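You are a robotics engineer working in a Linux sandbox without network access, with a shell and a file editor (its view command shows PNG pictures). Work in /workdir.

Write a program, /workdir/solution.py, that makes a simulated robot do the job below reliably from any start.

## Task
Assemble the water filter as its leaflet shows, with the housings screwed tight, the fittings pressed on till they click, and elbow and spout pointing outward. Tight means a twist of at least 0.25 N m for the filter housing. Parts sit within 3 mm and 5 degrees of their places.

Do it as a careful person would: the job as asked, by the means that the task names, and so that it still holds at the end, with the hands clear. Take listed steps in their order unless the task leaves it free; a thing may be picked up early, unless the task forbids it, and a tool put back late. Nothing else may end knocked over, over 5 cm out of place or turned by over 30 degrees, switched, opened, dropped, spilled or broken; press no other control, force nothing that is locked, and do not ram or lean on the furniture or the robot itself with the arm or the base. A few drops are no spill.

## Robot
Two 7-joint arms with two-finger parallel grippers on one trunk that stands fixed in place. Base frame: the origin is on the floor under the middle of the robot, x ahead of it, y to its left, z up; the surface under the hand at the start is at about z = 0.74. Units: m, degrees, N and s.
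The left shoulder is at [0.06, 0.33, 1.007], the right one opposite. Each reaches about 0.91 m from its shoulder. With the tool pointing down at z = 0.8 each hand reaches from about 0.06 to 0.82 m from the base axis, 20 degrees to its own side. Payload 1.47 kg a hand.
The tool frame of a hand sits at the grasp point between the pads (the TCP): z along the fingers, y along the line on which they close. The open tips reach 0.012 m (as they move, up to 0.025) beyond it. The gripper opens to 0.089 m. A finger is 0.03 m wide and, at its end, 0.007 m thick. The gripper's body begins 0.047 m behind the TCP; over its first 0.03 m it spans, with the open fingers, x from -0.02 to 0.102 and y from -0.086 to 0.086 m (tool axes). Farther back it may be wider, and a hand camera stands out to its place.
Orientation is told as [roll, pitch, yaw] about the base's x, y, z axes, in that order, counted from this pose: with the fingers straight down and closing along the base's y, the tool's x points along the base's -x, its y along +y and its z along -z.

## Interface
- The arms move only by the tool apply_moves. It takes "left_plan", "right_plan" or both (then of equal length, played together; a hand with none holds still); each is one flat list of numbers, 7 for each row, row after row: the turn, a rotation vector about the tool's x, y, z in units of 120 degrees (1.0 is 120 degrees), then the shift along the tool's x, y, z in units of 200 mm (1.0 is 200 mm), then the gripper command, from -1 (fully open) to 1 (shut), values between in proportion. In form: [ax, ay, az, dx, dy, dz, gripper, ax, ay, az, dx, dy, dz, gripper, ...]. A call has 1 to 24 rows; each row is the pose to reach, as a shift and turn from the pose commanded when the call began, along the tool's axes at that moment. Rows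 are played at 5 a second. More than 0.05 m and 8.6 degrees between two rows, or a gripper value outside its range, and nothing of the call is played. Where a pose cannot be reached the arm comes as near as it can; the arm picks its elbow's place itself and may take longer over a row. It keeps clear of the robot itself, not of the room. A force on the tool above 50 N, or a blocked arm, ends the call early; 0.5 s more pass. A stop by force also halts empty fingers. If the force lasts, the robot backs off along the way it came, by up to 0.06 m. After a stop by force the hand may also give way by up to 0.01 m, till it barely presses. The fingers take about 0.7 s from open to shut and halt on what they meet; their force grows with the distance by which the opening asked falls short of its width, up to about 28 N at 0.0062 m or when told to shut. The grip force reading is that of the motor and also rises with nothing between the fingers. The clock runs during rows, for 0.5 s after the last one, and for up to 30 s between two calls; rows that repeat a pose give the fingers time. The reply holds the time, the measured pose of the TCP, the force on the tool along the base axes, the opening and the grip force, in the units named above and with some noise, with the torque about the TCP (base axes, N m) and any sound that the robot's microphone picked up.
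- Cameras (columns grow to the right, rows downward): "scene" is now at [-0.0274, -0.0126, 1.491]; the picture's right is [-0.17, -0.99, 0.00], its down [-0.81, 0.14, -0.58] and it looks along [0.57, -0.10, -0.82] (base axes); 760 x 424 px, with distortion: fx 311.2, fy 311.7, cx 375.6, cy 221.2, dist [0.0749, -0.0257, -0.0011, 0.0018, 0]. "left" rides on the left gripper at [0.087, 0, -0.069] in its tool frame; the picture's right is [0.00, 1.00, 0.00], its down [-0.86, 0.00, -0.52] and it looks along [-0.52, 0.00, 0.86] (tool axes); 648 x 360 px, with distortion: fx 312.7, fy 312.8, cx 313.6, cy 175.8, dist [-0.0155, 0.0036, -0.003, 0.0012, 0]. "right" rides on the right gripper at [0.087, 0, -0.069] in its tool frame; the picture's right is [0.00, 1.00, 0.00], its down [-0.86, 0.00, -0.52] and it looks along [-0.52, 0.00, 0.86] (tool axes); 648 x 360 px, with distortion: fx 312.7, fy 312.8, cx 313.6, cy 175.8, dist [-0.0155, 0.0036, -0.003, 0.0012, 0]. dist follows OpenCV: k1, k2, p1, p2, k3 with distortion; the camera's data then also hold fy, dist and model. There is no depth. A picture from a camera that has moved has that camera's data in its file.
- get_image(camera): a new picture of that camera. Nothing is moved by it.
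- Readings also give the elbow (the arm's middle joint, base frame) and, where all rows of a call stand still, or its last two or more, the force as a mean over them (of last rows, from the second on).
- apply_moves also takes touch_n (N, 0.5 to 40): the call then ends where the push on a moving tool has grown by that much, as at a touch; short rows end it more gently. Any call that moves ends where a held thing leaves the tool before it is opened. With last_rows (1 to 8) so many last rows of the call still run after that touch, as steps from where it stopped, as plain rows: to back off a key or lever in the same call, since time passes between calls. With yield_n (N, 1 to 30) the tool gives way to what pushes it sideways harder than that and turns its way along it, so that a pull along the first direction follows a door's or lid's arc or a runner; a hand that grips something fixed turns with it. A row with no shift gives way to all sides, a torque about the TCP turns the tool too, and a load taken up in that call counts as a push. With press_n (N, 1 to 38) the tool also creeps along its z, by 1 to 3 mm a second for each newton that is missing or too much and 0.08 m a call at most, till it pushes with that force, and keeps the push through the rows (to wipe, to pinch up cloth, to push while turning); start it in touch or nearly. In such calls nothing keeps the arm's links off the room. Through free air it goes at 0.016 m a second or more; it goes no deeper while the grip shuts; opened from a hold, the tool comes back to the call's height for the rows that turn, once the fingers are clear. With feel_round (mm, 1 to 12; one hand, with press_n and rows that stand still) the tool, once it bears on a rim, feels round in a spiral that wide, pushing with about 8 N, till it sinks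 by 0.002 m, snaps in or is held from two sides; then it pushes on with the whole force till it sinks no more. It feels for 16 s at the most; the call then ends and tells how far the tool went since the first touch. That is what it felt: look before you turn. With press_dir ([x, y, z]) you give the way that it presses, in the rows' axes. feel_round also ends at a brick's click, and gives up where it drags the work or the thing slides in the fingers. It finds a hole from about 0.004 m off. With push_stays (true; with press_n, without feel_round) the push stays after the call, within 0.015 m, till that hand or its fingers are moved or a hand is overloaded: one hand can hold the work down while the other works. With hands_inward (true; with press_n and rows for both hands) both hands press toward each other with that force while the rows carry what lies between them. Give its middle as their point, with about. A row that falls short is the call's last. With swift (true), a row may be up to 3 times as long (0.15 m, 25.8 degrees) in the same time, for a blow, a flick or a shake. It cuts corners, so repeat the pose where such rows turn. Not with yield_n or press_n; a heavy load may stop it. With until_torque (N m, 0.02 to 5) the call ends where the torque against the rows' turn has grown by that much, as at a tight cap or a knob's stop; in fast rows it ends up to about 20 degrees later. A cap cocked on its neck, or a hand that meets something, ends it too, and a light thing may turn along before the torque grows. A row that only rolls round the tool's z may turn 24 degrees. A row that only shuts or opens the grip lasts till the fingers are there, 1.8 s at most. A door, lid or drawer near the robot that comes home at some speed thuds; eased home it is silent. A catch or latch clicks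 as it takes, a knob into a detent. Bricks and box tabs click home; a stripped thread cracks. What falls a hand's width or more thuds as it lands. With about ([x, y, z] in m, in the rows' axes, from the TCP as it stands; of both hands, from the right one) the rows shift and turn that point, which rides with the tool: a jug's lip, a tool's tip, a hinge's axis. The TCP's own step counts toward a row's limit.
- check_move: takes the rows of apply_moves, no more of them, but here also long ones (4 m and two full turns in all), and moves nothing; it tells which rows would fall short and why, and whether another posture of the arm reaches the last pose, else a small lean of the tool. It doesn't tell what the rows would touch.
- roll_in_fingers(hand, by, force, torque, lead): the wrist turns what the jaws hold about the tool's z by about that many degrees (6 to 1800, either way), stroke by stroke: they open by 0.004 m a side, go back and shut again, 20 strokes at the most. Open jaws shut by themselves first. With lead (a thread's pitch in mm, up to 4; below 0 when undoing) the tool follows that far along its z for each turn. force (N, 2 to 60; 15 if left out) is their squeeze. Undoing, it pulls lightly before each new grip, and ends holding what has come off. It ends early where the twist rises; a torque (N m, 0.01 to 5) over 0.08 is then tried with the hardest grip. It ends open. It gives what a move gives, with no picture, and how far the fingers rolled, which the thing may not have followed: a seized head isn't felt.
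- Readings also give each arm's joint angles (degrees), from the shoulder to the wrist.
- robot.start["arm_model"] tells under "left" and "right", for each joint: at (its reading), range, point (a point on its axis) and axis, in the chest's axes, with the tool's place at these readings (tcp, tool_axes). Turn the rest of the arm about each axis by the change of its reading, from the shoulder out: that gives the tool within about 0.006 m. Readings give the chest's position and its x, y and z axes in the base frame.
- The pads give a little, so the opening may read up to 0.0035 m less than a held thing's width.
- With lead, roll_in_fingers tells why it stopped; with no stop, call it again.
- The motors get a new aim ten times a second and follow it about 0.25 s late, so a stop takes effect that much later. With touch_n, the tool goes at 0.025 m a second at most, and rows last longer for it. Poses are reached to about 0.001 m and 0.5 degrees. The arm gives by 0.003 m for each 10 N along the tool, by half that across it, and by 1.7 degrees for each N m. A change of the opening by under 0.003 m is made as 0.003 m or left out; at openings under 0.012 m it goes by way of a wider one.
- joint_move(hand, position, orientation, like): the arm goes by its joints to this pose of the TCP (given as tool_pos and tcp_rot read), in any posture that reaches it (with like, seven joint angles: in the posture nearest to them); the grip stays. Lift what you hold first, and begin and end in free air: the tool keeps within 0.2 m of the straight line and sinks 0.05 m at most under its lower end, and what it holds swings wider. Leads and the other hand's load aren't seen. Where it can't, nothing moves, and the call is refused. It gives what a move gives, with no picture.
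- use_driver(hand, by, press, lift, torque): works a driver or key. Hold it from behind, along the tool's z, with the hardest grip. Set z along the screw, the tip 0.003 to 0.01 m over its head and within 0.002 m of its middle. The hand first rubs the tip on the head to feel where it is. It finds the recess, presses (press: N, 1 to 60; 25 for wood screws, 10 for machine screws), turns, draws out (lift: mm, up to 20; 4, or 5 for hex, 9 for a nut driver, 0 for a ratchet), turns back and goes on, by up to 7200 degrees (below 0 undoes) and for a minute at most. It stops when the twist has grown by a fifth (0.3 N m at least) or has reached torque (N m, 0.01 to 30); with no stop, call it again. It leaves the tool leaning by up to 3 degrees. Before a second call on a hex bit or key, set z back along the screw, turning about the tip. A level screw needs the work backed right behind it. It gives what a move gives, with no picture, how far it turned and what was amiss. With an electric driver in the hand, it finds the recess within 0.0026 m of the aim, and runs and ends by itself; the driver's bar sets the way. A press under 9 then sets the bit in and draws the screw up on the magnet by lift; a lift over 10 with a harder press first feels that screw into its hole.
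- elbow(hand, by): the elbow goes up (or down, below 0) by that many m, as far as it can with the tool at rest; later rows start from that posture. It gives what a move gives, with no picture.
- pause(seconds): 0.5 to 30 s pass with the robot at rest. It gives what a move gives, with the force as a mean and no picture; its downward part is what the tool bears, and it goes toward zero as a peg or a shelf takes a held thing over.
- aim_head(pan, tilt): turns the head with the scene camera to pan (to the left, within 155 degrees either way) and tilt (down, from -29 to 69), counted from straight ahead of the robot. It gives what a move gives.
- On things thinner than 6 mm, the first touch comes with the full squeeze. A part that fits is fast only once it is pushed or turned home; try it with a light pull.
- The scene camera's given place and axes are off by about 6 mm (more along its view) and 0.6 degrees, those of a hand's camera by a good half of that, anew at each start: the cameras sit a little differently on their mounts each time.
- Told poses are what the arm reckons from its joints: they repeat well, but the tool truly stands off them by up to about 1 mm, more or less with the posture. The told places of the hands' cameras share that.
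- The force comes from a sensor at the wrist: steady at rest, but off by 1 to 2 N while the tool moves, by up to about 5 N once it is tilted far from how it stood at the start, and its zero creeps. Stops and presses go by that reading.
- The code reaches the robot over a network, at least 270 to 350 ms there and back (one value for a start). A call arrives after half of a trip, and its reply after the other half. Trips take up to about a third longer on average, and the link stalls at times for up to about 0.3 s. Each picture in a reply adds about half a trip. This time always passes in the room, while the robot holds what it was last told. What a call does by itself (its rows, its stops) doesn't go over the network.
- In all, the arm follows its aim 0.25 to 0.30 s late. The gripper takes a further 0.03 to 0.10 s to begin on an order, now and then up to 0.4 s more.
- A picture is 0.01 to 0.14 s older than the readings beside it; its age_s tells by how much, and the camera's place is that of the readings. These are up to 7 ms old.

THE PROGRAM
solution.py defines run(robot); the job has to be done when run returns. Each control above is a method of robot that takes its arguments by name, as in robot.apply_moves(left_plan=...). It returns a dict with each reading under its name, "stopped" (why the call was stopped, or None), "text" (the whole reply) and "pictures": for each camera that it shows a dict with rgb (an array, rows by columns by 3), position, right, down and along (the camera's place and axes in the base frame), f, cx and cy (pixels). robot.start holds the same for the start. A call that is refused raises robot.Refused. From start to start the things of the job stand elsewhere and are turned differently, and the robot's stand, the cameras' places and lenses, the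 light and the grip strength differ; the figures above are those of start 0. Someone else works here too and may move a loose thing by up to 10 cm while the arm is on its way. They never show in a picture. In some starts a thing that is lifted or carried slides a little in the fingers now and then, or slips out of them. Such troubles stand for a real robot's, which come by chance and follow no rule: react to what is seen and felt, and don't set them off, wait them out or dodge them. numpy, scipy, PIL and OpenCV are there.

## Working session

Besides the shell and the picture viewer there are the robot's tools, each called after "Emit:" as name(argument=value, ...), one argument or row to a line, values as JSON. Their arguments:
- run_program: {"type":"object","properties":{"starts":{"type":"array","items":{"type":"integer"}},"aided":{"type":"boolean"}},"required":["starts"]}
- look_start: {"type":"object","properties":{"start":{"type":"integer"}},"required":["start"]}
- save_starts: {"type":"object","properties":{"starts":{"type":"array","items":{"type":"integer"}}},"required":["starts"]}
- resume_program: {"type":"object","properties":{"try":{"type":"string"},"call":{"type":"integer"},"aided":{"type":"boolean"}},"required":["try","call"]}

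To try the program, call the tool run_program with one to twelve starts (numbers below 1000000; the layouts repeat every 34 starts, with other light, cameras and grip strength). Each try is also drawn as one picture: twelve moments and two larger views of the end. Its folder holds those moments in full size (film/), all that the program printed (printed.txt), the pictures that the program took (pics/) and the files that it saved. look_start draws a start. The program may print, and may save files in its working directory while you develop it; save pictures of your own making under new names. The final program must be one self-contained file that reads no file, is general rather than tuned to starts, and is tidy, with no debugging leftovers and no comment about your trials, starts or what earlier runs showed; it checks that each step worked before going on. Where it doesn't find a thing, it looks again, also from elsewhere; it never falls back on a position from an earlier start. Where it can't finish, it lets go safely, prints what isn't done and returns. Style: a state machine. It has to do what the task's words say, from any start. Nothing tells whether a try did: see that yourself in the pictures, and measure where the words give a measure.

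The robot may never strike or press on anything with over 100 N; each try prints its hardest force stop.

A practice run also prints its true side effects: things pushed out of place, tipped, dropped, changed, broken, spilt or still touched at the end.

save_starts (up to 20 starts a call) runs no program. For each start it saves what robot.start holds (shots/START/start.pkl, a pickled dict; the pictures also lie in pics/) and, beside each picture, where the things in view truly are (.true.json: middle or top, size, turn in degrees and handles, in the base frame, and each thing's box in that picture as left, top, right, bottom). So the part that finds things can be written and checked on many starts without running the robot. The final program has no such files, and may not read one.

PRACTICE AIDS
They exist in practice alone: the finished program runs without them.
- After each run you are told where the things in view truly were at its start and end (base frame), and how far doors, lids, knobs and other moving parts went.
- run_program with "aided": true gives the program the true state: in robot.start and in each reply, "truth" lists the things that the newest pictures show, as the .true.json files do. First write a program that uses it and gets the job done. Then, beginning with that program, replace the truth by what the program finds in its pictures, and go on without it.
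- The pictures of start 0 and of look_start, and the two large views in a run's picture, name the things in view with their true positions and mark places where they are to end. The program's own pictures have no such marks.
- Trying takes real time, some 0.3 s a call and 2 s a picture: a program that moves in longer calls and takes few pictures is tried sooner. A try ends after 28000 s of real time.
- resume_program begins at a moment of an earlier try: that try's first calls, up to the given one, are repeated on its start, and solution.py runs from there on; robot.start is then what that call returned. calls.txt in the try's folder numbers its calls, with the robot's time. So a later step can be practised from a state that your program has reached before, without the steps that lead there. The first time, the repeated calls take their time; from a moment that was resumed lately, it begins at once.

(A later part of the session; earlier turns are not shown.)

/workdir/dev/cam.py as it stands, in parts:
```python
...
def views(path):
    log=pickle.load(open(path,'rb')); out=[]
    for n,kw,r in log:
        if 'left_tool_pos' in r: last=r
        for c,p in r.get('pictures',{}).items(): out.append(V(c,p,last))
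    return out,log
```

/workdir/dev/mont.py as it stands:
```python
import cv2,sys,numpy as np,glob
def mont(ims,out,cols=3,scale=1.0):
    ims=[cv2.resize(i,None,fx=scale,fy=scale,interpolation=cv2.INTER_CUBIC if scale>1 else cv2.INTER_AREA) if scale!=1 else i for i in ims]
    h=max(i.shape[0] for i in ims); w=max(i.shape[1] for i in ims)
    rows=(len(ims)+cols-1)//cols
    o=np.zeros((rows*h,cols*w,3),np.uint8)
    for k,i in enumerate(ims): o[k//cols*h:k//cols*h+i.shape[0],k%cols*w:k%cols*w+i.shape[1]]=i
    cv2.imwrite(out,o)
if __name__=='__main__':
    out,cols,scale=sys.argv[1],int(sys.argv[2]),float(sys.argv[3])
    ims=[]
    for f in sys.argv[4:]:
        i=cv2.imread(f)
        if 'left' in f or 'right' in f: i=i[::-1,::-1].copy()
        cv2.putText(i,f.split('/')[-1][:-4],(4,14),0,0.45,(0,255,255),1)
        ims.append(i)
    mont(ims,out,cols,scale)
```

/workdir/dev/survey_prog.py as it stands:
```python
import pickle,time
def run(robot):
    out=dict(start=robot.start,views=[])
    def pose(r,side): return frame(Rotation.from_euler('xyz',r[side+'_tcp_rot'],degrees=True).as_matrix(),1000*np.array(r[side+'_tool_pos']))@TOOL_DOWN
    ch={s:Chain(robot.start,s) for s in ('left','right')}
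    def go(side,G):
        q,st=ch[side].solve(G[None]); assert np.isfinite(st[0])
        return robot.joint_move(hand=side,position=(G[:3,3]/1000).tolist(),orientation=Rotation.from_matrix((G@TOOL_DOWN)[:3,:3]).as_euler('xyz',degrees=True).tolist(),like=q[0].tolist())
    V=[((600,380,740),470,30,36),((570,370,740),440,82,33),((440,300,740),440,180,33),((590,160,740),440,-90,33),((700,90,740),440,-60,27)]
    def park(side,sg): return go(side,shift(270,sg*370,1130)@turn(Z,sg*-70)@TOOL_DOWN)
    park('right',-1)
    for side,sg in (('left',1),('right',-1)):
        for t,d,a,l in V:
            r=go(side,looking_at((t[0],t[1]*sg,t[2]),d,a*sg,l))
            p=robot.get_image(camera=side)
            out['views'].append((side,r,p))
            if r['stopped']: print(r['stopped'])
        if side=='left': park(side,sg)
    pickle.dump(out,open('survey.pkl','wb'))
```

Emit:
run_program(
  starts=[34,35,36,37,38,39,40,41,42,43,44,45],
  aided=true,
)

```text
start 34: the program ran to its end; ended at 41 s after 22 calls; force stops 0; side effects: none; picture: runs/015_start34/film.png
truly, at the start (base frame, m): filter base middle [0.512, -0.115, 0.771], turned 22.0 degrees; sealing ring middle [0.42, 0.292, 0.758], turned -90.0 degrees; sediment cartridge middle [0.619, 0.226, 0.798], turned 162.0 degrees; cartridge plug middle [0.505, 0.275, 0.765], turned -90.0 degrees; sealing ring middle [0.42, 0.205, 0.758], turned -90.0 degrees; carbon cartridge middle [0.457, 0.407, 0.79], turned 21.0 degrees; cartridge plug middle [0.534, 0.133, 0.762], turned 118.0 degrees; sealing ring middle [0.42, 0.118, 0.758], turned -90.0 degrees; resin cartridge middle [0.342, 0.102, 0.79], turned -43.0 degrees; cartridge plug middle [0.591, 0.049, 0.755], turned -43.0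 degrees; filter housing middle [0.622, -0.308, 0.776], turned 0.0 degrees; filter housing middle [0.524, -0.341, 0.776], turned -31.0 degrees; filter housing middle [0.534, -0.544, 0.773], turned -90.0 degrees; inlet elbow middle [0.338, -0.341, 0.749], turned 3.0 degrees; pressure gauge middle [0.547, -0.414, 0.765], turned 29.0 degrees; flow knob middle [0.451, -0.475, 0.76], turned -90.0 degrees
truly, at the end (base frame, m): filter base middle [0.512, -0.115, 0.771], turned 22.0 degrees; sealing ring middle [0.42, 0.292, 0.758], turned -90.0 degrees; sediment cartridge middle [0.619, 0.226, 0.798], turned 162.0 degrees; cartridge plug middle [0.505, 0.275, 0.765], turned -90.0 degrees; sealing ring middle [0.42, 0.205, 0.758], turned -90.0 degrees; carbon cartridge middle [0.457, 0.407, 0.79], turned 21.0 degrees; cartridge plug middle [0.534, 0.133, 0.762], turned 118.0 degrees; sealing ring middle [0.42, 0.118, 0.758], turned -90.0 degrees; resin cartridge middle [0.342, 0.102, 0.79], turned -43.0 degrees; cartridge plug middle [0.591, 0.049, 0.755], turned -43.0 degrees; filter housing middle [0.622, -0.308, 0.776], turned 0.0 degrees; filter housing middle [0.524, -0.341, 0.776], turned -31.0 degrees; filter housing middle [0.534, -0.544, 0.773], turned -90.0 degrees; inlet elbow middle [0.338, -0.341, 0.749], turned 3.0 degrees; pressure gauge middle [0.547, -0.414, 0.765], turned 29.0 degrees; flow knob middle [0.451, -0.475, 0.76], turned -90.0 degrees

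start 35: the program ran to its end; ended at 40 s after 22 calls; force stops 0; side effects: none; picture: runs/015_start35/film.png
truly, at the start (base frame, m): filter base middle [0.613, -0.049, 0.771], turned 97.0 degrees; sealing ring middle [0.47, 0.342, 0.758], turned -90.0 degrees; sediment cartridge middle [0.663, 0.262, 0.798], turned -78.0 degrees; cartridge plug middle [0.555, 0.325, 0.765], turned -90.0 degrees; sealing ring middle [0.47, 0.255, 0.758], turned -90.0 degrees; carbon cartridge middle [0.383, 0.224, 0.79], turned -171.0 degrees; cartridge plug middle [0.555, 0.255, 0.765], turned -90.0 degrees; sealing ring middle [0.47, 0.168, 0.758], turned -90.0 degrees; resin cartridge middle [0.762, 0.328, 0.79], turned 176.0 degrees; cartridge plug middle [0.681, 0.143, 0.763], turned -38.0 degrees; filter housing middle [0.748, -0.622, 0.768], turned 113.0 degrees; filter housing middle [0.641, -0.347, 0.776], turned -143.0 degrees; filter housing middle [0.545, -0.51, 0.772], turned -91.0 degrees; inlet elbow middle [0.45, -0.462, 0.756], turned -11.0 degrees; pressure gauge middle [0.486, -0.323, 0.765], turned 46.0 degrees; flow knob middle [0.421, -0.107, 0.752], turned 36.0 degrees
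truly, at the end (base frame, m): filter base middle [0.613, -0.049, 0.771], turned 97.0 degrees; sealing ring middle [0.47, 0.342, 0.758], turned -90.0 degrees; sediment cartridge middle [0.663, 0.262, 0.798], turned -78.0 degrees; cartridge plug middle [0.555, 0.325, 0.765], turned -90.0 degrees; sealing ring middle [0.47, 0.255, 0.758], turned -90.0 degrees; carbon cartridge middle [0.383, 0.224, 0.79], turned -171.0 degrees; cartridge plug middle [0.555, 0.255, 0.765], turned -90.0 degrees; sealing ring middle [0.47, 0.168, 0.758], turned -90.0 degrees; resin cartridge middle [0.762, 0.328, 0.79], turned 176.0 degrees; cartridge plug middle [0.681, 0.143, 0.763], turned -38.0 degrees; filter housing middle [0.748, -0.622, 0.768], turned 113.0 degrees; filter housing middle [0.641, -0.347, 0.776], turned -143.0 degrees; filter housing middle [0.545, -0.51, 0.772], turned -91.0 degrees; inlet elbow middle [0.45, -0.462, 0.756], turned -11.0 degrees; pressure gauge middle [0.486, -0.323, 0.765], turned 46.0 degrees; flow knob middle [0.421, -0.107, 0.752], turned 36.0 degrees

start 36: the program ran to its end; ended at 44 s after 22 calls; force stops 0; side effects: none; picture: runs/015_start36/film.png
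truly, at the start (base frame, m): filter base middle [0.672, 0.004, 0.771], turned -2.0 degrees; sealing ring middle [0.62, 0.392, 0.758], turned -90.0 degrees; sediment cartridge middle [0.795, 0.305, 0.798], turned -90.0 degrees; cartridge plug middle [0.705, 0.375, 0.765], turned -90.0 degrees; sealing ring middle [0.62, 0.305, 0.758], turned -90.0 degrees; carbon cartridge middle [0.748, 0.218, 0.798], turned 167.0 degrees; cartridge plug middle [0.705, 0.305, 0.765], turned -90.0 degrees; sealing ring middle [0.62, 0.218, 0.758], turned -90.0 degrees; resin cartridge middle [0.577, 0.139, 0.79], turned 42.0 degrees; cartridge plug middle [0.695, 0.44, 0.755], turned -156.0 degrees; filter housing middle [0.846, -0.194, 0.775], turned 0.0 degrees; filter housing middle [0.726, -0.232, 0.776], turned 90.0 degrees; filter housing middle [0.612, -0.466, 0.768], turned -17.0 degrees; inlet elbow middle [0.837, -0.123, 0.749], turned 172.0 degrees; pressure gauge middle [0.643, -0.286, 0.765], turned -108.0 degrees; flow knob middle [0.551, -0.294, 0.752], turned 147.0 degrees
truly, at the end (base frame, m): filter base middle [0.672, 0.004, 0.771], turned -2.0 degrees; sealing ring middle [0.62, 0.392, 0.758], turned -90.0 degrees; sediment cartridge middle [0.795, 0.305, 0.798], turned -90.0 degrees; cartridge plug middle [0.705, 0.375, 0.765], turned -90.0 degrees; sealing ring middle [0.62, 0.305, 0.758], turned -90.0 degrees; carbon cartridge middle [0.748, 0.218, 0.798], turned 167.0 degrees; cartridge plug middle [0.705, 0.305, 0.765], turned -90.0 degrees; sealing ring middle [0.62, 0.218, 0.758], turned -90.0 degrees; resin cartridge middle [0.577, 0.139, 0.79], turned 42.0 degrees; cartridge plug middle [0.695, 0.44, 0.755], turned -156.0 degrees; filter housing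 middle [0.846, -0.194, 0.775], turned 0.0 degrees; filter housing middle [0.726, -0.232, 0.776], turned 90.0 degrees; filter housing middle [0.612, -0.466, 0.768], turned -17.0 degrees; inlet elbow middle [0.837, -0.123, 0.749], turned 172.0 degrees; pressure gauge middle [0.643, -0.286, 0.765], turned -108.0 degrees; flow knob middle [0.551, -0.294, 0.752], turned 147.0 degrees

start 37: the program ran to its end; ended at 42 s after 22 calls; force stops 0; side effects: none; picture: runs/015_start37/film.png
truly, at the start (base frame, m): filter base middle [0.485, 0.034, 0.771], turned 172.0 degrees; sealing ring middle [0.42, 0.392, 0.758], turned -90.0 degrees; sediment cartridge middle [0.577, 0.291, 0.798], turned -123.0 degrees; cartridge plug middle [0.536, 0.368, 0.762], turned 144.0 degrees; sealing ring middle [0.42, 0.305, 0.758], turned -90.0 degrees; carbon cartridge middle [0.384, 0.496, 0.79], turned -44.0 degrees; cartridge plug middle [0.505, 0.305, 0.765], turned -90.0 degrees; sealing ring middle [0.42, 0.218, 0.758], turned -90.0 degrees; resin cartridge middle [0.34, 0.256, 0.79], turned -5.0 degrees; cartridge plug middle [0.662, 0.205, 0.755], turned -54.0 degrees; filter housing middle [0.316, -0.374, 0.77], turned 180.0 degrees; filter housing middle [0.593, -0.286, 0.776], turned -2.0 degrees; filter housing middle [0.466, -0.12, 0.772], turned 106.0 degrees; inlet elbow middle [0.583, -0.457, 0.749], turned -49.0 degrees; pressure gauge middle [0.438, -0.347, 0.765], turned -30.0 degrees; flow knob middle [0.398, -0.132, 0.752], turned -130.0 degrees
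truly, at the end (base frame, m): filter base middle [0.485, 0.034, 0.771], turned 172.0 degrees; sealing ring middle [0.42, 0.392, 0.758], turned -90.0 degrees; sediment cartridge middle [0.577, 0.291, 0.798], turned -123.0 degrees; cartridge plug middle [0.536, 0.368, 0.762], turned 144.0 degrees; sealing ring middle [0.42, 0.305, 0.758], turned -90.0 degrees; carbon cartridge middle [0.384, 0.496, 0.79], turned -44.0 degrees; cartridge plug middle [0.505, 0.305, 0.765], turned -90.0 degrees; sealing ring middle [0.42, 0.218, 0.758], turned -90.0 degrees; resin cartridge middle [0.34, 0.256, 0.79], turned -5.0 degrees; cartridge plug middle [0.662, 0.205, 0.755], turned -54.0 degrees; filter housing middle [0.316, -0.374, 0.77], turned 180.0 degrees; filter housing middle [0.593, -0.286, 0.776], turned -2.0 degrees; filter housing middle [0.466, -0.12, 0.772], turned 106.0 degrees; inlet elbow middle [0.583, -0.457, 0.749], turned -49.0 degrees; pressure gauge middle [0.438, -0.347, 0.765], turned -30.0 degrees; flow knob middle [0.398, -0.132, 0.752], turned -130.0 degrees

start 38: the program ran to its end; ended at 46 s after 22 calls; force stops 0; side effects: none; picture: runs/015_start38/film.png
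truly, at the start (base frame, m): filter base middle [0.637, 0.021, 0.771], turned -90.0 degrees; sealing ring middle [0.52, 0.392, 0.758], turned -90.0 degrees; sediment cartridge middle [0.675, 0.286, 0.798], turned -126.0 degrees; cartridge plug middle [0.574, 0.38, 0.762], turned 98.0 degrees; sealing ring middle [0.52, 0.305, 0.758], turned -90.0 degrees; carbon cartridge middle [0.799, 0.165, 0.787], turned 115.0 degrees; cartridge plug middle [0.688, 0.37, 0.763], turned -8.0 degrees; sealing ring middle [0.52, 0.218, 0.758], turned -90.0 degrees; resin cartridge middle [0.444, 0.427, 0.79], turned 159.0 degrees; cartridge plug middle [0.524, 0.466, 0.755], turned 104.0 degrees; filter housing middle [0.592, -0.202, 0.776], turned -56.0 degrees; filter housing middle [0.694, -0.285, 0.81], turned -95.0 degrees; filter housing middle [0.651, -0.467, 0.768], turned -96.0 degrees; inlet elbow middle [0.815, -0.413, 0.749], turned 167.0 degrees; pressure gauge middle [0.504, -0.243, 0.765], turned 78.0 degrees; flow knob middle [0.504, -0.091, 0.752], turned -158.0 degrees
truly, at the end (base frame, m): filter base middle [0.637, 0.021, 0.771], turned -90.0 degrees; sealing ring middle [0.52, 0.392, 0.758], turned -90.0 degrees; sediment cartridge middle [0.675, 0.286, 0.798], turned -126.0 degrees; cartridge plug middle [0.574, 0.38, 0.762], turned 98.0 degrees; sealing ring middle [0.52, 0.305, 0.758], turned -90.0 degrees; carbon cartridge middle [0.799, 0.165, 0.787], turned 115.0 degrees; cartridge plug middle [0.688, 0.37, 0.763], turned -8.0 degrees; sealing ring middle [0.52, 0.218, 0.758], turned -90.0 degrees; resin cartridge middle [0.444, 0.427, 0.79], turned 159.0 degrees; cartridge plug middle [0.524, 0.466, 0.755], turned 104.0 degrees; filter housing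 middle [0.592, -0.202, 0.776], turned -56.0 degrees; filter housing middle [0.694, -0.285, 0.81], turned -95.0 degrees; filter housing middle [0.651, -0.467, 0.768], turned -96.0 degrees; inlet elbow middle [0.815, -0.413, 0.749], turned 167.0 degrees; pressure gauge middle [0.504, -0.243, 0.765], turned 78.0 degrees; flow knob middle [0.504, -0.091, 0.752], turned -158.0 degrees

start 39: the program ran to its end; ended at 42 s after 22 calls; force stops 0; side effects: none; picture: runs/015_start39/film.png
truly, at the start (base frame, m): filter base middle [0.506, -0.186, 0.771], turned -91.0 degrees; sealing ring middle [0.42, 0.192, 0.758], turned -90.0 degrees; sediment cartridge middle [0.618, 0.119, 0.798], turned 115.0 degrees; cartridge plug middle [0.505, 0.175, 0.765], turned -90.0 degrees; sealing ring middle [0.42, 0.105, 0.758], turned -90.0 degrees; carbon cartridge middle [0.406, 0.285, 0.79], turned 120.0 degrees; cartridge plug middle [0.561, 0.081, 0.763], turned -88.0 degrees; sealing ring middle [0.42, 0.018, 0.758], turned -90.0 degrees; resin cartridge middle [0.564, 0.018, 0.798], turned 94.0 degrees; cartridge plug middle [0.633, 0.258, 0.755], turned 142.0 degrees; filter housing middle [0.642, -0.659, 0.768], turned 49.0 degrees; filter housing middle [0.61, -0.496, 0.81], turned -92.0 degrees; filter housing middle [0.631, -0.233, 0.768], turned -114.0 degrees; inlet elbow middle [0.386, -0.16, 0.749], turned -134.0 degrees; pressure gauge middle [0.426, -0.522, 0.765], turned -145.0 degrees; flow knob middle [0.357, -0.408, 0.752], turned -131.0 degrees
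truly, at the end (base frame, m): filter base middle [0.506, -0.186, 0.771], turned -91.0 degrees; sealing ring middle [0.42, 0.192, 0.758], turned -90.0 degrees; sediment cartridge middle [0.618, 0.119, 0.798], turned 115.0 degrees; cartridge plug middle [0.505, 0.175, 0.765], turned -90.0 degrees; sealing ring middle [0.42, 0.105, 0.758], turned -90.0 degrees; carbon cartridge middle [0.406, 0.285, 0.79], turned 120.0 degrees; cartridge plug middle [0.561, 0.081, 0.763], turned -88.0 degrees; sealing ring middle [0.42, 0.018, 0.758], turned -90.0 degrees; resin cartridge middle [0.564, 0.018, 0.798], turned 94.0 degrees; cartridge plug middle [0.633, 0.258, 0.755], turned 142.0 degrees; filter housing middle [0.61, -0.496, 0.81], turned -92.0 degrees; filter housing middle [0.631, -0.233, 0.768], turned -114.0 degrees; inlet elbow middle [0.386, -0.16, 0.749], turned -134.0 degrees; pressure gauge middle [0.426, -0.522, 0.765], turned -145.0 degrees; flow knob middle [0.357, -0.408, 0.752], turned -131.0 degrees; filter spout middle [0.508, -0.531, 0.836], turned 88.0 degrees

start 40: the program ran to its end; ended at 42 s after 22 calls; force stops 0; side effects: none; picture: runs/015_start40/film.png
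truly, at the start (base frame, m): filter base middle [0.628, 0.009, 0.771], turned -90.0 degrees; sealing ring middle [0.518, 0.377, 0.758], turned -81.0 degrees; sediment cartridge middle [0.709, 0.339, 0.798], turned 178.0 degrees; cartridge plug middle [0.575, 0.36, 0.762], turned 156.0 degrees; sealing ring middle [0.531, 0.291, 0.758], turned -81.0 degrees; carbon cartridge middle [0.444, 0.008, 0.79], turned 112.0 degrees; cartridge plug middle [0.615, 0.304, 0.765], turned -81.0 degrees; sealing ring middle [0.544, 0.205, 0.758], turned -81.0 degrees; resin cartridge middle [0.75, 0.21, 0.798], turned -86.0 degrees; cartridge plug middle [0.743, -0.005, 0.755], turned 166.0 degrees; filter housing middle [0.76, -0.376, 0.774], turned 0.0 degrees; filter housing middle [0.619, -0.245, 0.776], turned 87.0 degrees; filter housing middle [0.599, -0.561, 0.768], turned 128.0 degrees; inlet elbow middle [0.463, -0.188, 0.751], turned 74.0 degrees; pressure gauge middle [0.696, -0.229, 0.765], turned 87.0 degrees; flow knob middle [0.439, -0.27, 0.752], turned -85.0 degrees
truly, at the end (base frame, m): filter base middle [0.628, 0.009, 0.771], turned -90.0 degrees; sealing ring middle [0.518, 0.377, 0.758], turned -81.0 degrees; sediment cartridge middle [0.709, 0.339, 0.798], turned 178.0 degrees; cartridge plug middle [0.575, 0.36, 0.762], turned 156.0 degrees; sealing ring middle [0.531, 0.291, 0.758], turned -81.0 degrees; carbon cartridge middle [0.444, 0.008, 0.79], turned 112.0 degrees; cartridge plug middle [0.615, 0.304, 0.765], turned -81.0 degrees; sealing ring middle [0.544, 0.205, 0.758], turned -81.0 degrees; resin cartridge middle [0.75, 0.21, 0.798], turned -86.0 degrees; cartridge plug middle [0.743, -0.005, 0.755], turned 166.0 degrees; filter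 housing middle [0.76, -0.376, 0.774], turned 0.0 degrees; filter housing middle [0.619, -0.245, 0.776], turned 87.0 degrees; filter housing middle [0.599, -0.561, 0.768], turned 128.0 degrees; inlet elbow middle [0.463, -0.188, 0.751], turned 74.0 degrees; pressure gauge middle [0.696, -0.229, 0.765], turned 87.0 degrees; flow knob middle [0.439, -0.27, 0.752], turned -85.0 degrees

start 41: the program ran to its end; ended at 46 s after 22 calls; force stops 0; side effects: none; picture: runs/015_start41/film.png
truly, at the start (base frame, m): filter base middle [0.526, -0.025, 0.771], turned 177.0 degrees; sealing ring middle [0.47, 0.342, 0.758], turned -90.0 degrees; sediment cartridge middle [0.605, 0.196, 0.798], turned 176.0 degrees; cartridge plug middle [0.668, 0.22, 0.763], turned -76.0 degrees; sealing ring middle [0.47, 0.255, 0.758], turned -90.0 degrees; carbon cartridge middle [0.652, 0.14, 0.798], turned -102.0 degrees; cartridge plug middle [0.589, 0.252, 0.763], turned -100.0 degrees; sealing ring middle [0.47, 0.168, 0.758], turned -90.0 degrees; resin cartridge middle [0.767, 0.338, 0.79], turned 44.0 degrees; cartridge plug middle [0.716, 0.076, 0.755], turned 40.0 degrees; filter housing middle [0.485, -0.506, 0.772], turned -100.0 degrees; filter housing middle [0.655, -0.347, 0.81], turned -90.0 degrees; filter housing middle [0.626, -0.431, 0.775], turned -79.0 degrees; inlet elbow middle [0.393, -0.148, 0.749], turned -157.0 degrees; pressure gauge middle [0.456, -0.305, 0.765], turned 85.0 degrees; flow knob middle [0.434, -0.177, 0.752], turned -43.0 degrees
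truly, at the end (base frame, m): filter base middle [0.526, -0.025, 0.771], turned 177.0 degrees; sealing ring middle [0.47, 0.342, 0.758], turned -90.0 degrees; sediment cartridge middle [0.605, 0.196, 0.798], turned 176.0 degrees; cartridge plug middle [0.668, 0.22, 0.763], turned -76.0 degrees; sealing ring middle [0.47, 0.255, 0.758], turned -90.0 degrees; carbon cartridge middle [0.652, 0.14, 0.798], turned -102.0 degrees; cartridge plug middle [0.589, 0.252, 0.763], turned -100.0 degrees; sealing ring middle [0.47, 0.168, 0.758], turned -90.0 degrees; resin cartridge middle [0.767, 0.338, 0.79], turned 44.0 degrees; cartridge plug middle [0.716, 0.076, 0.755], turned 40.0 degrees; filter housing middle [0.485, -0.506, 0.772], turned -100.0 degrees; filter housing middle [0.655, -0.347, 0.81], turned -90.0 degrees; filter housing middle [0.626, -0.431, 0.775], turned -79.0 degrees; inlet elbow middle [0.393, -0.148, 0.749], turned -157.0 degrees; pressure gauge middle [0.456, -0.305, 0.765], turned 85.0 degrees; flow knob middle [0.434, -0.177, 0.752], turned -43.0 degrees

start 42: the program ran to its end; ended at 41 s after 22 calls; force stops 0; side effects: none; picture: runs/015_start42/film.png
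truly, at the start (base frame, m): filter base middle [0.573, 0.011, 0.771], turned -84.0 degrees; sealing ring middle [0.52, 0.392, 0.758], turned -90.0 degrees; sediment cartridge middle [0.696, 0.352, 0.798], turned 151.0 degrees; cartridge plug middle [0.636, 0.33, 0.762], turned 65.0 degrees; sealing ring middle [0.52, 0.305, 0.758], turned -90.0 degrees; carbon cartridge middle [0.745, 0.052, 0.79], turned -22.0 degrees; cartridge plug middle [0.672, 0.247, 0.763], turned -34.0 degrees; sealing ring middle [0.52, 0.218, 0.758], turned -90.0 degrees; resin cartridge middle [0.808, 0.411, 0.79], turned -25.0 degrees; cartridge plug middle [0.63, 0.456, 0.755], turned 138.0 degrees; filter housing middle [0.59, -0.431, 0.773], turned -92.0 degrees; filter housing middle [0.71, -0.288, 0.81], turned -91.0 degrees; filter housing middle [0.788, -0.39, 0.773], turned -2.0 degrees; inlet elbow middle [0.435, -0.135, 0.749], turned 99.0 degrees; pressure gauge middle [0.62, -0.227, 0.765], turned -19.0 degrees; flow knob middle [0.687, -0.2, 0.76], turned -37.0 degrees
truly, at the end (base frame, m): filter base middle [0.573, 0.011, 0.771], turned -84.0 degrees; sealing ring middle [0.52, 0.392, 0.758], turned -90.0 degrees; sediment cartridge middle [0.696, 0.352, 0.798], turned 151.0 degrees; cartridge plug middle [0.636, 0.33, 0.762], turned 65.0 degrees; sealing ring middle [0.52, 0.305, 0.758], turned -90.0 degrees; carbon cartridge middle [0.745, 0.052, 0.79], turned -22.0 degrees; cartridge plug middle [0.672, 0.247, 0.763], turned -34.0 degrees; sealing ring middle [0.52, 0.218, 0.758], turned -90.0 degrees; resin cartridge middle [0.808, 0.411, 0.79], turned -25.0 degrees; cartridge plug middle [0.63, 0.456, 0.755], turned 138.0 degrees; filter housing middle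 [0.59, -0.431, 0.773], turned -92.0 degrees; filter housing middle [0.71, -0.288, 0.81], turned -91.0 degrees; filter housing middle [0.788, -0.39, 0.773], turned -2.0 degrees; inlet elbow middle [0.435, -0.135, 0.749], turned 99.0 degrees; pressure gauge middle [0.62, -0.227, 0.765], turned -19.0 degrees; flow knob middle [0.687, -0.2, 0.76], turned -37.0 degrees

start 43: the program ran to its end; ended at 41 s after 22 calls; force stops 0; side effects: none; picture: runs/015_start43/film.png
truly, at the start (base frame, m): filter base middle [0.608, 0.006, 0.771], turned -83.0 degrees; sealing ring middle [0.519, 0.4, 0.758], turned -94.0 degrees; sediment cartridge middle [0.652, 0.306, 0.798], turned -172.0 degrees; cartridge plug middle [0.697, 0.37, 0.763], turned -61.0 degrees; sealing ring middle [0.513, 0.313, 0.758], turned -94.0 degrees; carbon cartridge middle [0.474, 0.061, 0.79], turned 167.0 degrees; cartridge plug middle [0.69, 0.238, 0.763], turned -104.0 degrees; sealing ring middle [0.507, 0.226, 0.758], turned -94.0 degrees; resin cartridge middle [0.571, 0.489, 0.758], turned -179.0 degrees; cartridge plug middle [0.428, 0.125, 0.755], turned 4.0 degrees; filter housing middle [0.554, -0.425, 0.774], turned -97.0 degrees; filter housing middle [0.645, -0.228, 0.776], turned -156.0 degrees; filter housing middle [0.658, -0.444, 0.768], turned -107.0 degrees; inlet elbow middle [0.431, -0.421, 0.749], turned 126.0 degrees; pressure gauge middle [0.554, -0.247, 0.765], turned -3.0 degrees; flow knob middle [0.434, -0.192, 0.752], turned -99.0 degrees
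truly, at the end (base frame, m): filter base middle [0.608, 0.006, 0.771], turned -83.0 degrees; sealing ring middle [0.519, 0.4, 0.758], turned -94.0 degrees; sediment cartridge middle [0.652, 0.306, 0.798], turned -172.0 degrees; cartridge plug middle [0.697, 0.37, 0.763], turned -61.0 degrees; sealing ring middle [0.513, 0.313, 0.758], turned -94.0 degrees; carbon cartridge middle [0.474, 0.061, 0.79], turned 167.0 degrees; cartridge plug middle [0.69, 0.238, 0.763], turned -104.0 degrees; sealing ring middle [0.507, 0.226, 0.758], turned -94.0 degrees; resin cartridge middle [0.571, 0.489, 0.758], turned -179.0 degrees; cartridge plug middle [0.428, 0.125, 0.755], turned 4.0 degrees; filter housing middle [0.554, -0.425, 0.774], turned -97.0 degrees; filter housing middle [0.645, -0.228, 0.776], turned -156.0 degrees; filter housing middle [0.658, -0.444, 0.768], turned -107.0 degrees; inlet elbow middle [0.431, -0.421, 0.749], turned 126.0 degrees; pressure gauge middle [0.554, -0.247, 0.765], turned -3.0 degrees; flow knob middle [0.434, -0.192, 0.752], turned -99.0 degrees

start 44: the program ran to its end; ended at 42 s after 22 calls; force stops 0; side effects: none; picture: runs/015_start44/film.png
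truly, at the start (base frame, m): filter base middle [0.531, -0.007, 0.771], turned -178.0 degrees; sealing ring middle [0.47, 0.342, 0.758], turned -90.0 degrees; sediment cartridge middle [0.655, 0.241, 0.798], turned 43.0 degrees; cartridge plug middle [0.555, 0.325, 0.765], turned -90.0 degrees; sealing ring middle [0.47, 0.255, 0.758], turned -90.0 degrees; carbon cartridge middle [0.512, 0.416, 0.79], turned 79.0 degrees; cartridge plug middle [0.586, 0.252, 0.762], turned -130.0 degrees; sealing ring middle [0.47, 0.168, 0.758], turned -90.0 degrees; resin cartridge middle [0.452, 0.458, 0.79], turned 175.0 degrees; cartridge plug middle [0.683, 0.121, 0.755], turned -119.0 degrees; filter housing middle [0.464, -0.126, 0.768], turned -7.0 degrees; filter housing middle [0.649, -0.401, 0.776], turned -57.0 degrees; filter housing middle [0.555, -0.515, 0.768], turned -25.0 degrees; inlet elbow middle [0.415, -0.508, 0.749], turned 34.0 degrees; pressure gauge middle [0.529, -0.28, 0.765], turned 91.0 degrees; flow knob middle [0.655, -0.13, 0.752], turned -63.0 degrees
truly, at the end (base frame, m): filter base middle [0.531, -0.007, 0.771], turned -178.0 degrees; sealing ring middle [0.47, 0.342, 0.758], turned -90.0 degrees; sediment cartridge middle [0.655, 0.241, 0.798], turned 43.0 degrees; cartridge plug middle [0.555, 0.325, 0.765], turned -90.0 degrees; sealing ring middle [0.47, 0.255, 0.758], turned -90.0 degrees; carbon cartridge middle [0.512, 0.416, 0.79], turned 79.0 degrees; cartridge plug middle [0.586, 0.252, 0.762], turned -130.0 degrees; sealing ring middle [0.47, 0.168, 0.758], turned -90.0 degrees; resin cartridge middle [0.452, 0.458, 0.79], turned 175.0 degrees; cartridge plug middle [0.683, 0.121, 0.755], turned -119.0 degrees; filter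 housing middle [0.464, -0.126, 0.768], turned -7.0 degrees; filter housing middle [0.649, -0.401, 0.776], turned -57.0 degrees; filter housing middle [0.555, -0.515, 0.768], turned -25.0 degrees; inlet elbow middle [0.415, -0.508, 0.749], turned 34.0 degrees; pressure gauge middle [0.529, -0.28, 0.765], turned 91.0 degrees; flow knob middle [0.655, -0.13, 0.752], turned -63.0 degrees

start 45: the program ran to its end; ended at 44 s after 22 calls; force stops 0; side effects: none; picture: runs/015_start45/film.png
truly, at the start (base frame, m): filter base middle [0.426, -0.122, 0.771], turned -180.0 degrees; sealing ring middle [0.37, 0.242, 0.758], turned -90.0 degrees; sediment cartridge middle [0.568, 0.152, 0.798], turned -36.0 degrees; cartridge plug middle [0.455, 0.225, 0.765], turned -90.0 degrees; sealing ring middle [0.37, 0.155, 0.758], turned -90.0 degrees; carbon cartridge middle [0.285, 0.049, 0.79], turned 92.0 degrees; cartridge plug middle [0.455, 0.155, 0.765], turned -90.0 degrees; sealing ring middle [0.37, 0.068, 0.758], turned -90.0 degrees; resin cartridge middle [0.634, 0.081, 0.781], turned -77.0 degrees; cartridge plug middle [0.609, 0.27, 0.755], turned 162.0 degrees; filter housing middle [0.48, -0.272, 0.772], turned 90.0 degrees; filter housing middle [0.527, -0.385, 0.776], turned -46.0 degrees; filter housing middle [0.36, -0.365, 0.81], turned -105.0 degrees; inlet elbow middle [0.466, -0.62, 0.749], turned -123.0 degrees; pressure gauge middle [0.521, -0.468, 0.765], turned -105.0 degrees; flow knob middle [0.291, -0.417, 0.752], turned 0.0 degrees
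truly, at the end (base frame, m): filter base middle [0.426, -0.122, 0.771], turned -180.0 degrees; sealing ring middle [0.37, 0.242, 0.758], turned -90.0 degrees; sediment cartridge middle [0.568, 0.152, 0.798], turned -36.0 degrees; cartridge plug middle [0.455, 0.225, 0.765], turned -90.0 degrees; sealing ring middle [0.37, 0.155, 0.758], turned -90.0 degrees; carbon cartridge middle [0.285, 0.049, 0.79], turned 92.0 degrees; cartridge plug middle [0.455, 0.155, 0.765], turned -90.0 degrees; sealing ring middle [0.37, 0.068, 0.758], turned -90.0 degrees; resin cartridge middle [0.634, 0.081, 0.781], turned -77.0 degrees; cartridge plug middle [0.609, 0.27, 0.755], turned 162.0 degrees; filter housing middle [0.48, -0.272, 0.772], turned 90.0 degrees; filter housing middle [0.527, -0.385, 0.776], turned -46.0 degrees; filter housing middle [0.36, -0.365, 0.81], turned -105.0 degrees; pressure gauge middle [0.521, -0.468, 0.765], turned -105.0 degrees; flow knob middle [0.291, -0.417, 0.752], turned 0.0 degrees; filter spout middle [0.45, -0.485, 0.836], turned 90.0 degrees
```

```bash
cd /workdir; ls runs | tail -13; ls runs/*start45
```

```text
014_start65
015_start34
015_start35
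015_start36
015_start37
015_start38
015_start39
015_start40
015_start41
015_start42
015_start43
015_start44
015_start45
calls.txt
film
film.png
pics
printed.txt
solution.py
survey.pkl
```

```bash
cd /workdir
python3 dev/mont.py view/a.png 3 0.85 $(ls runs/015_start38/pics/*.png | grep -v scene)
```

```text
(no output)
```

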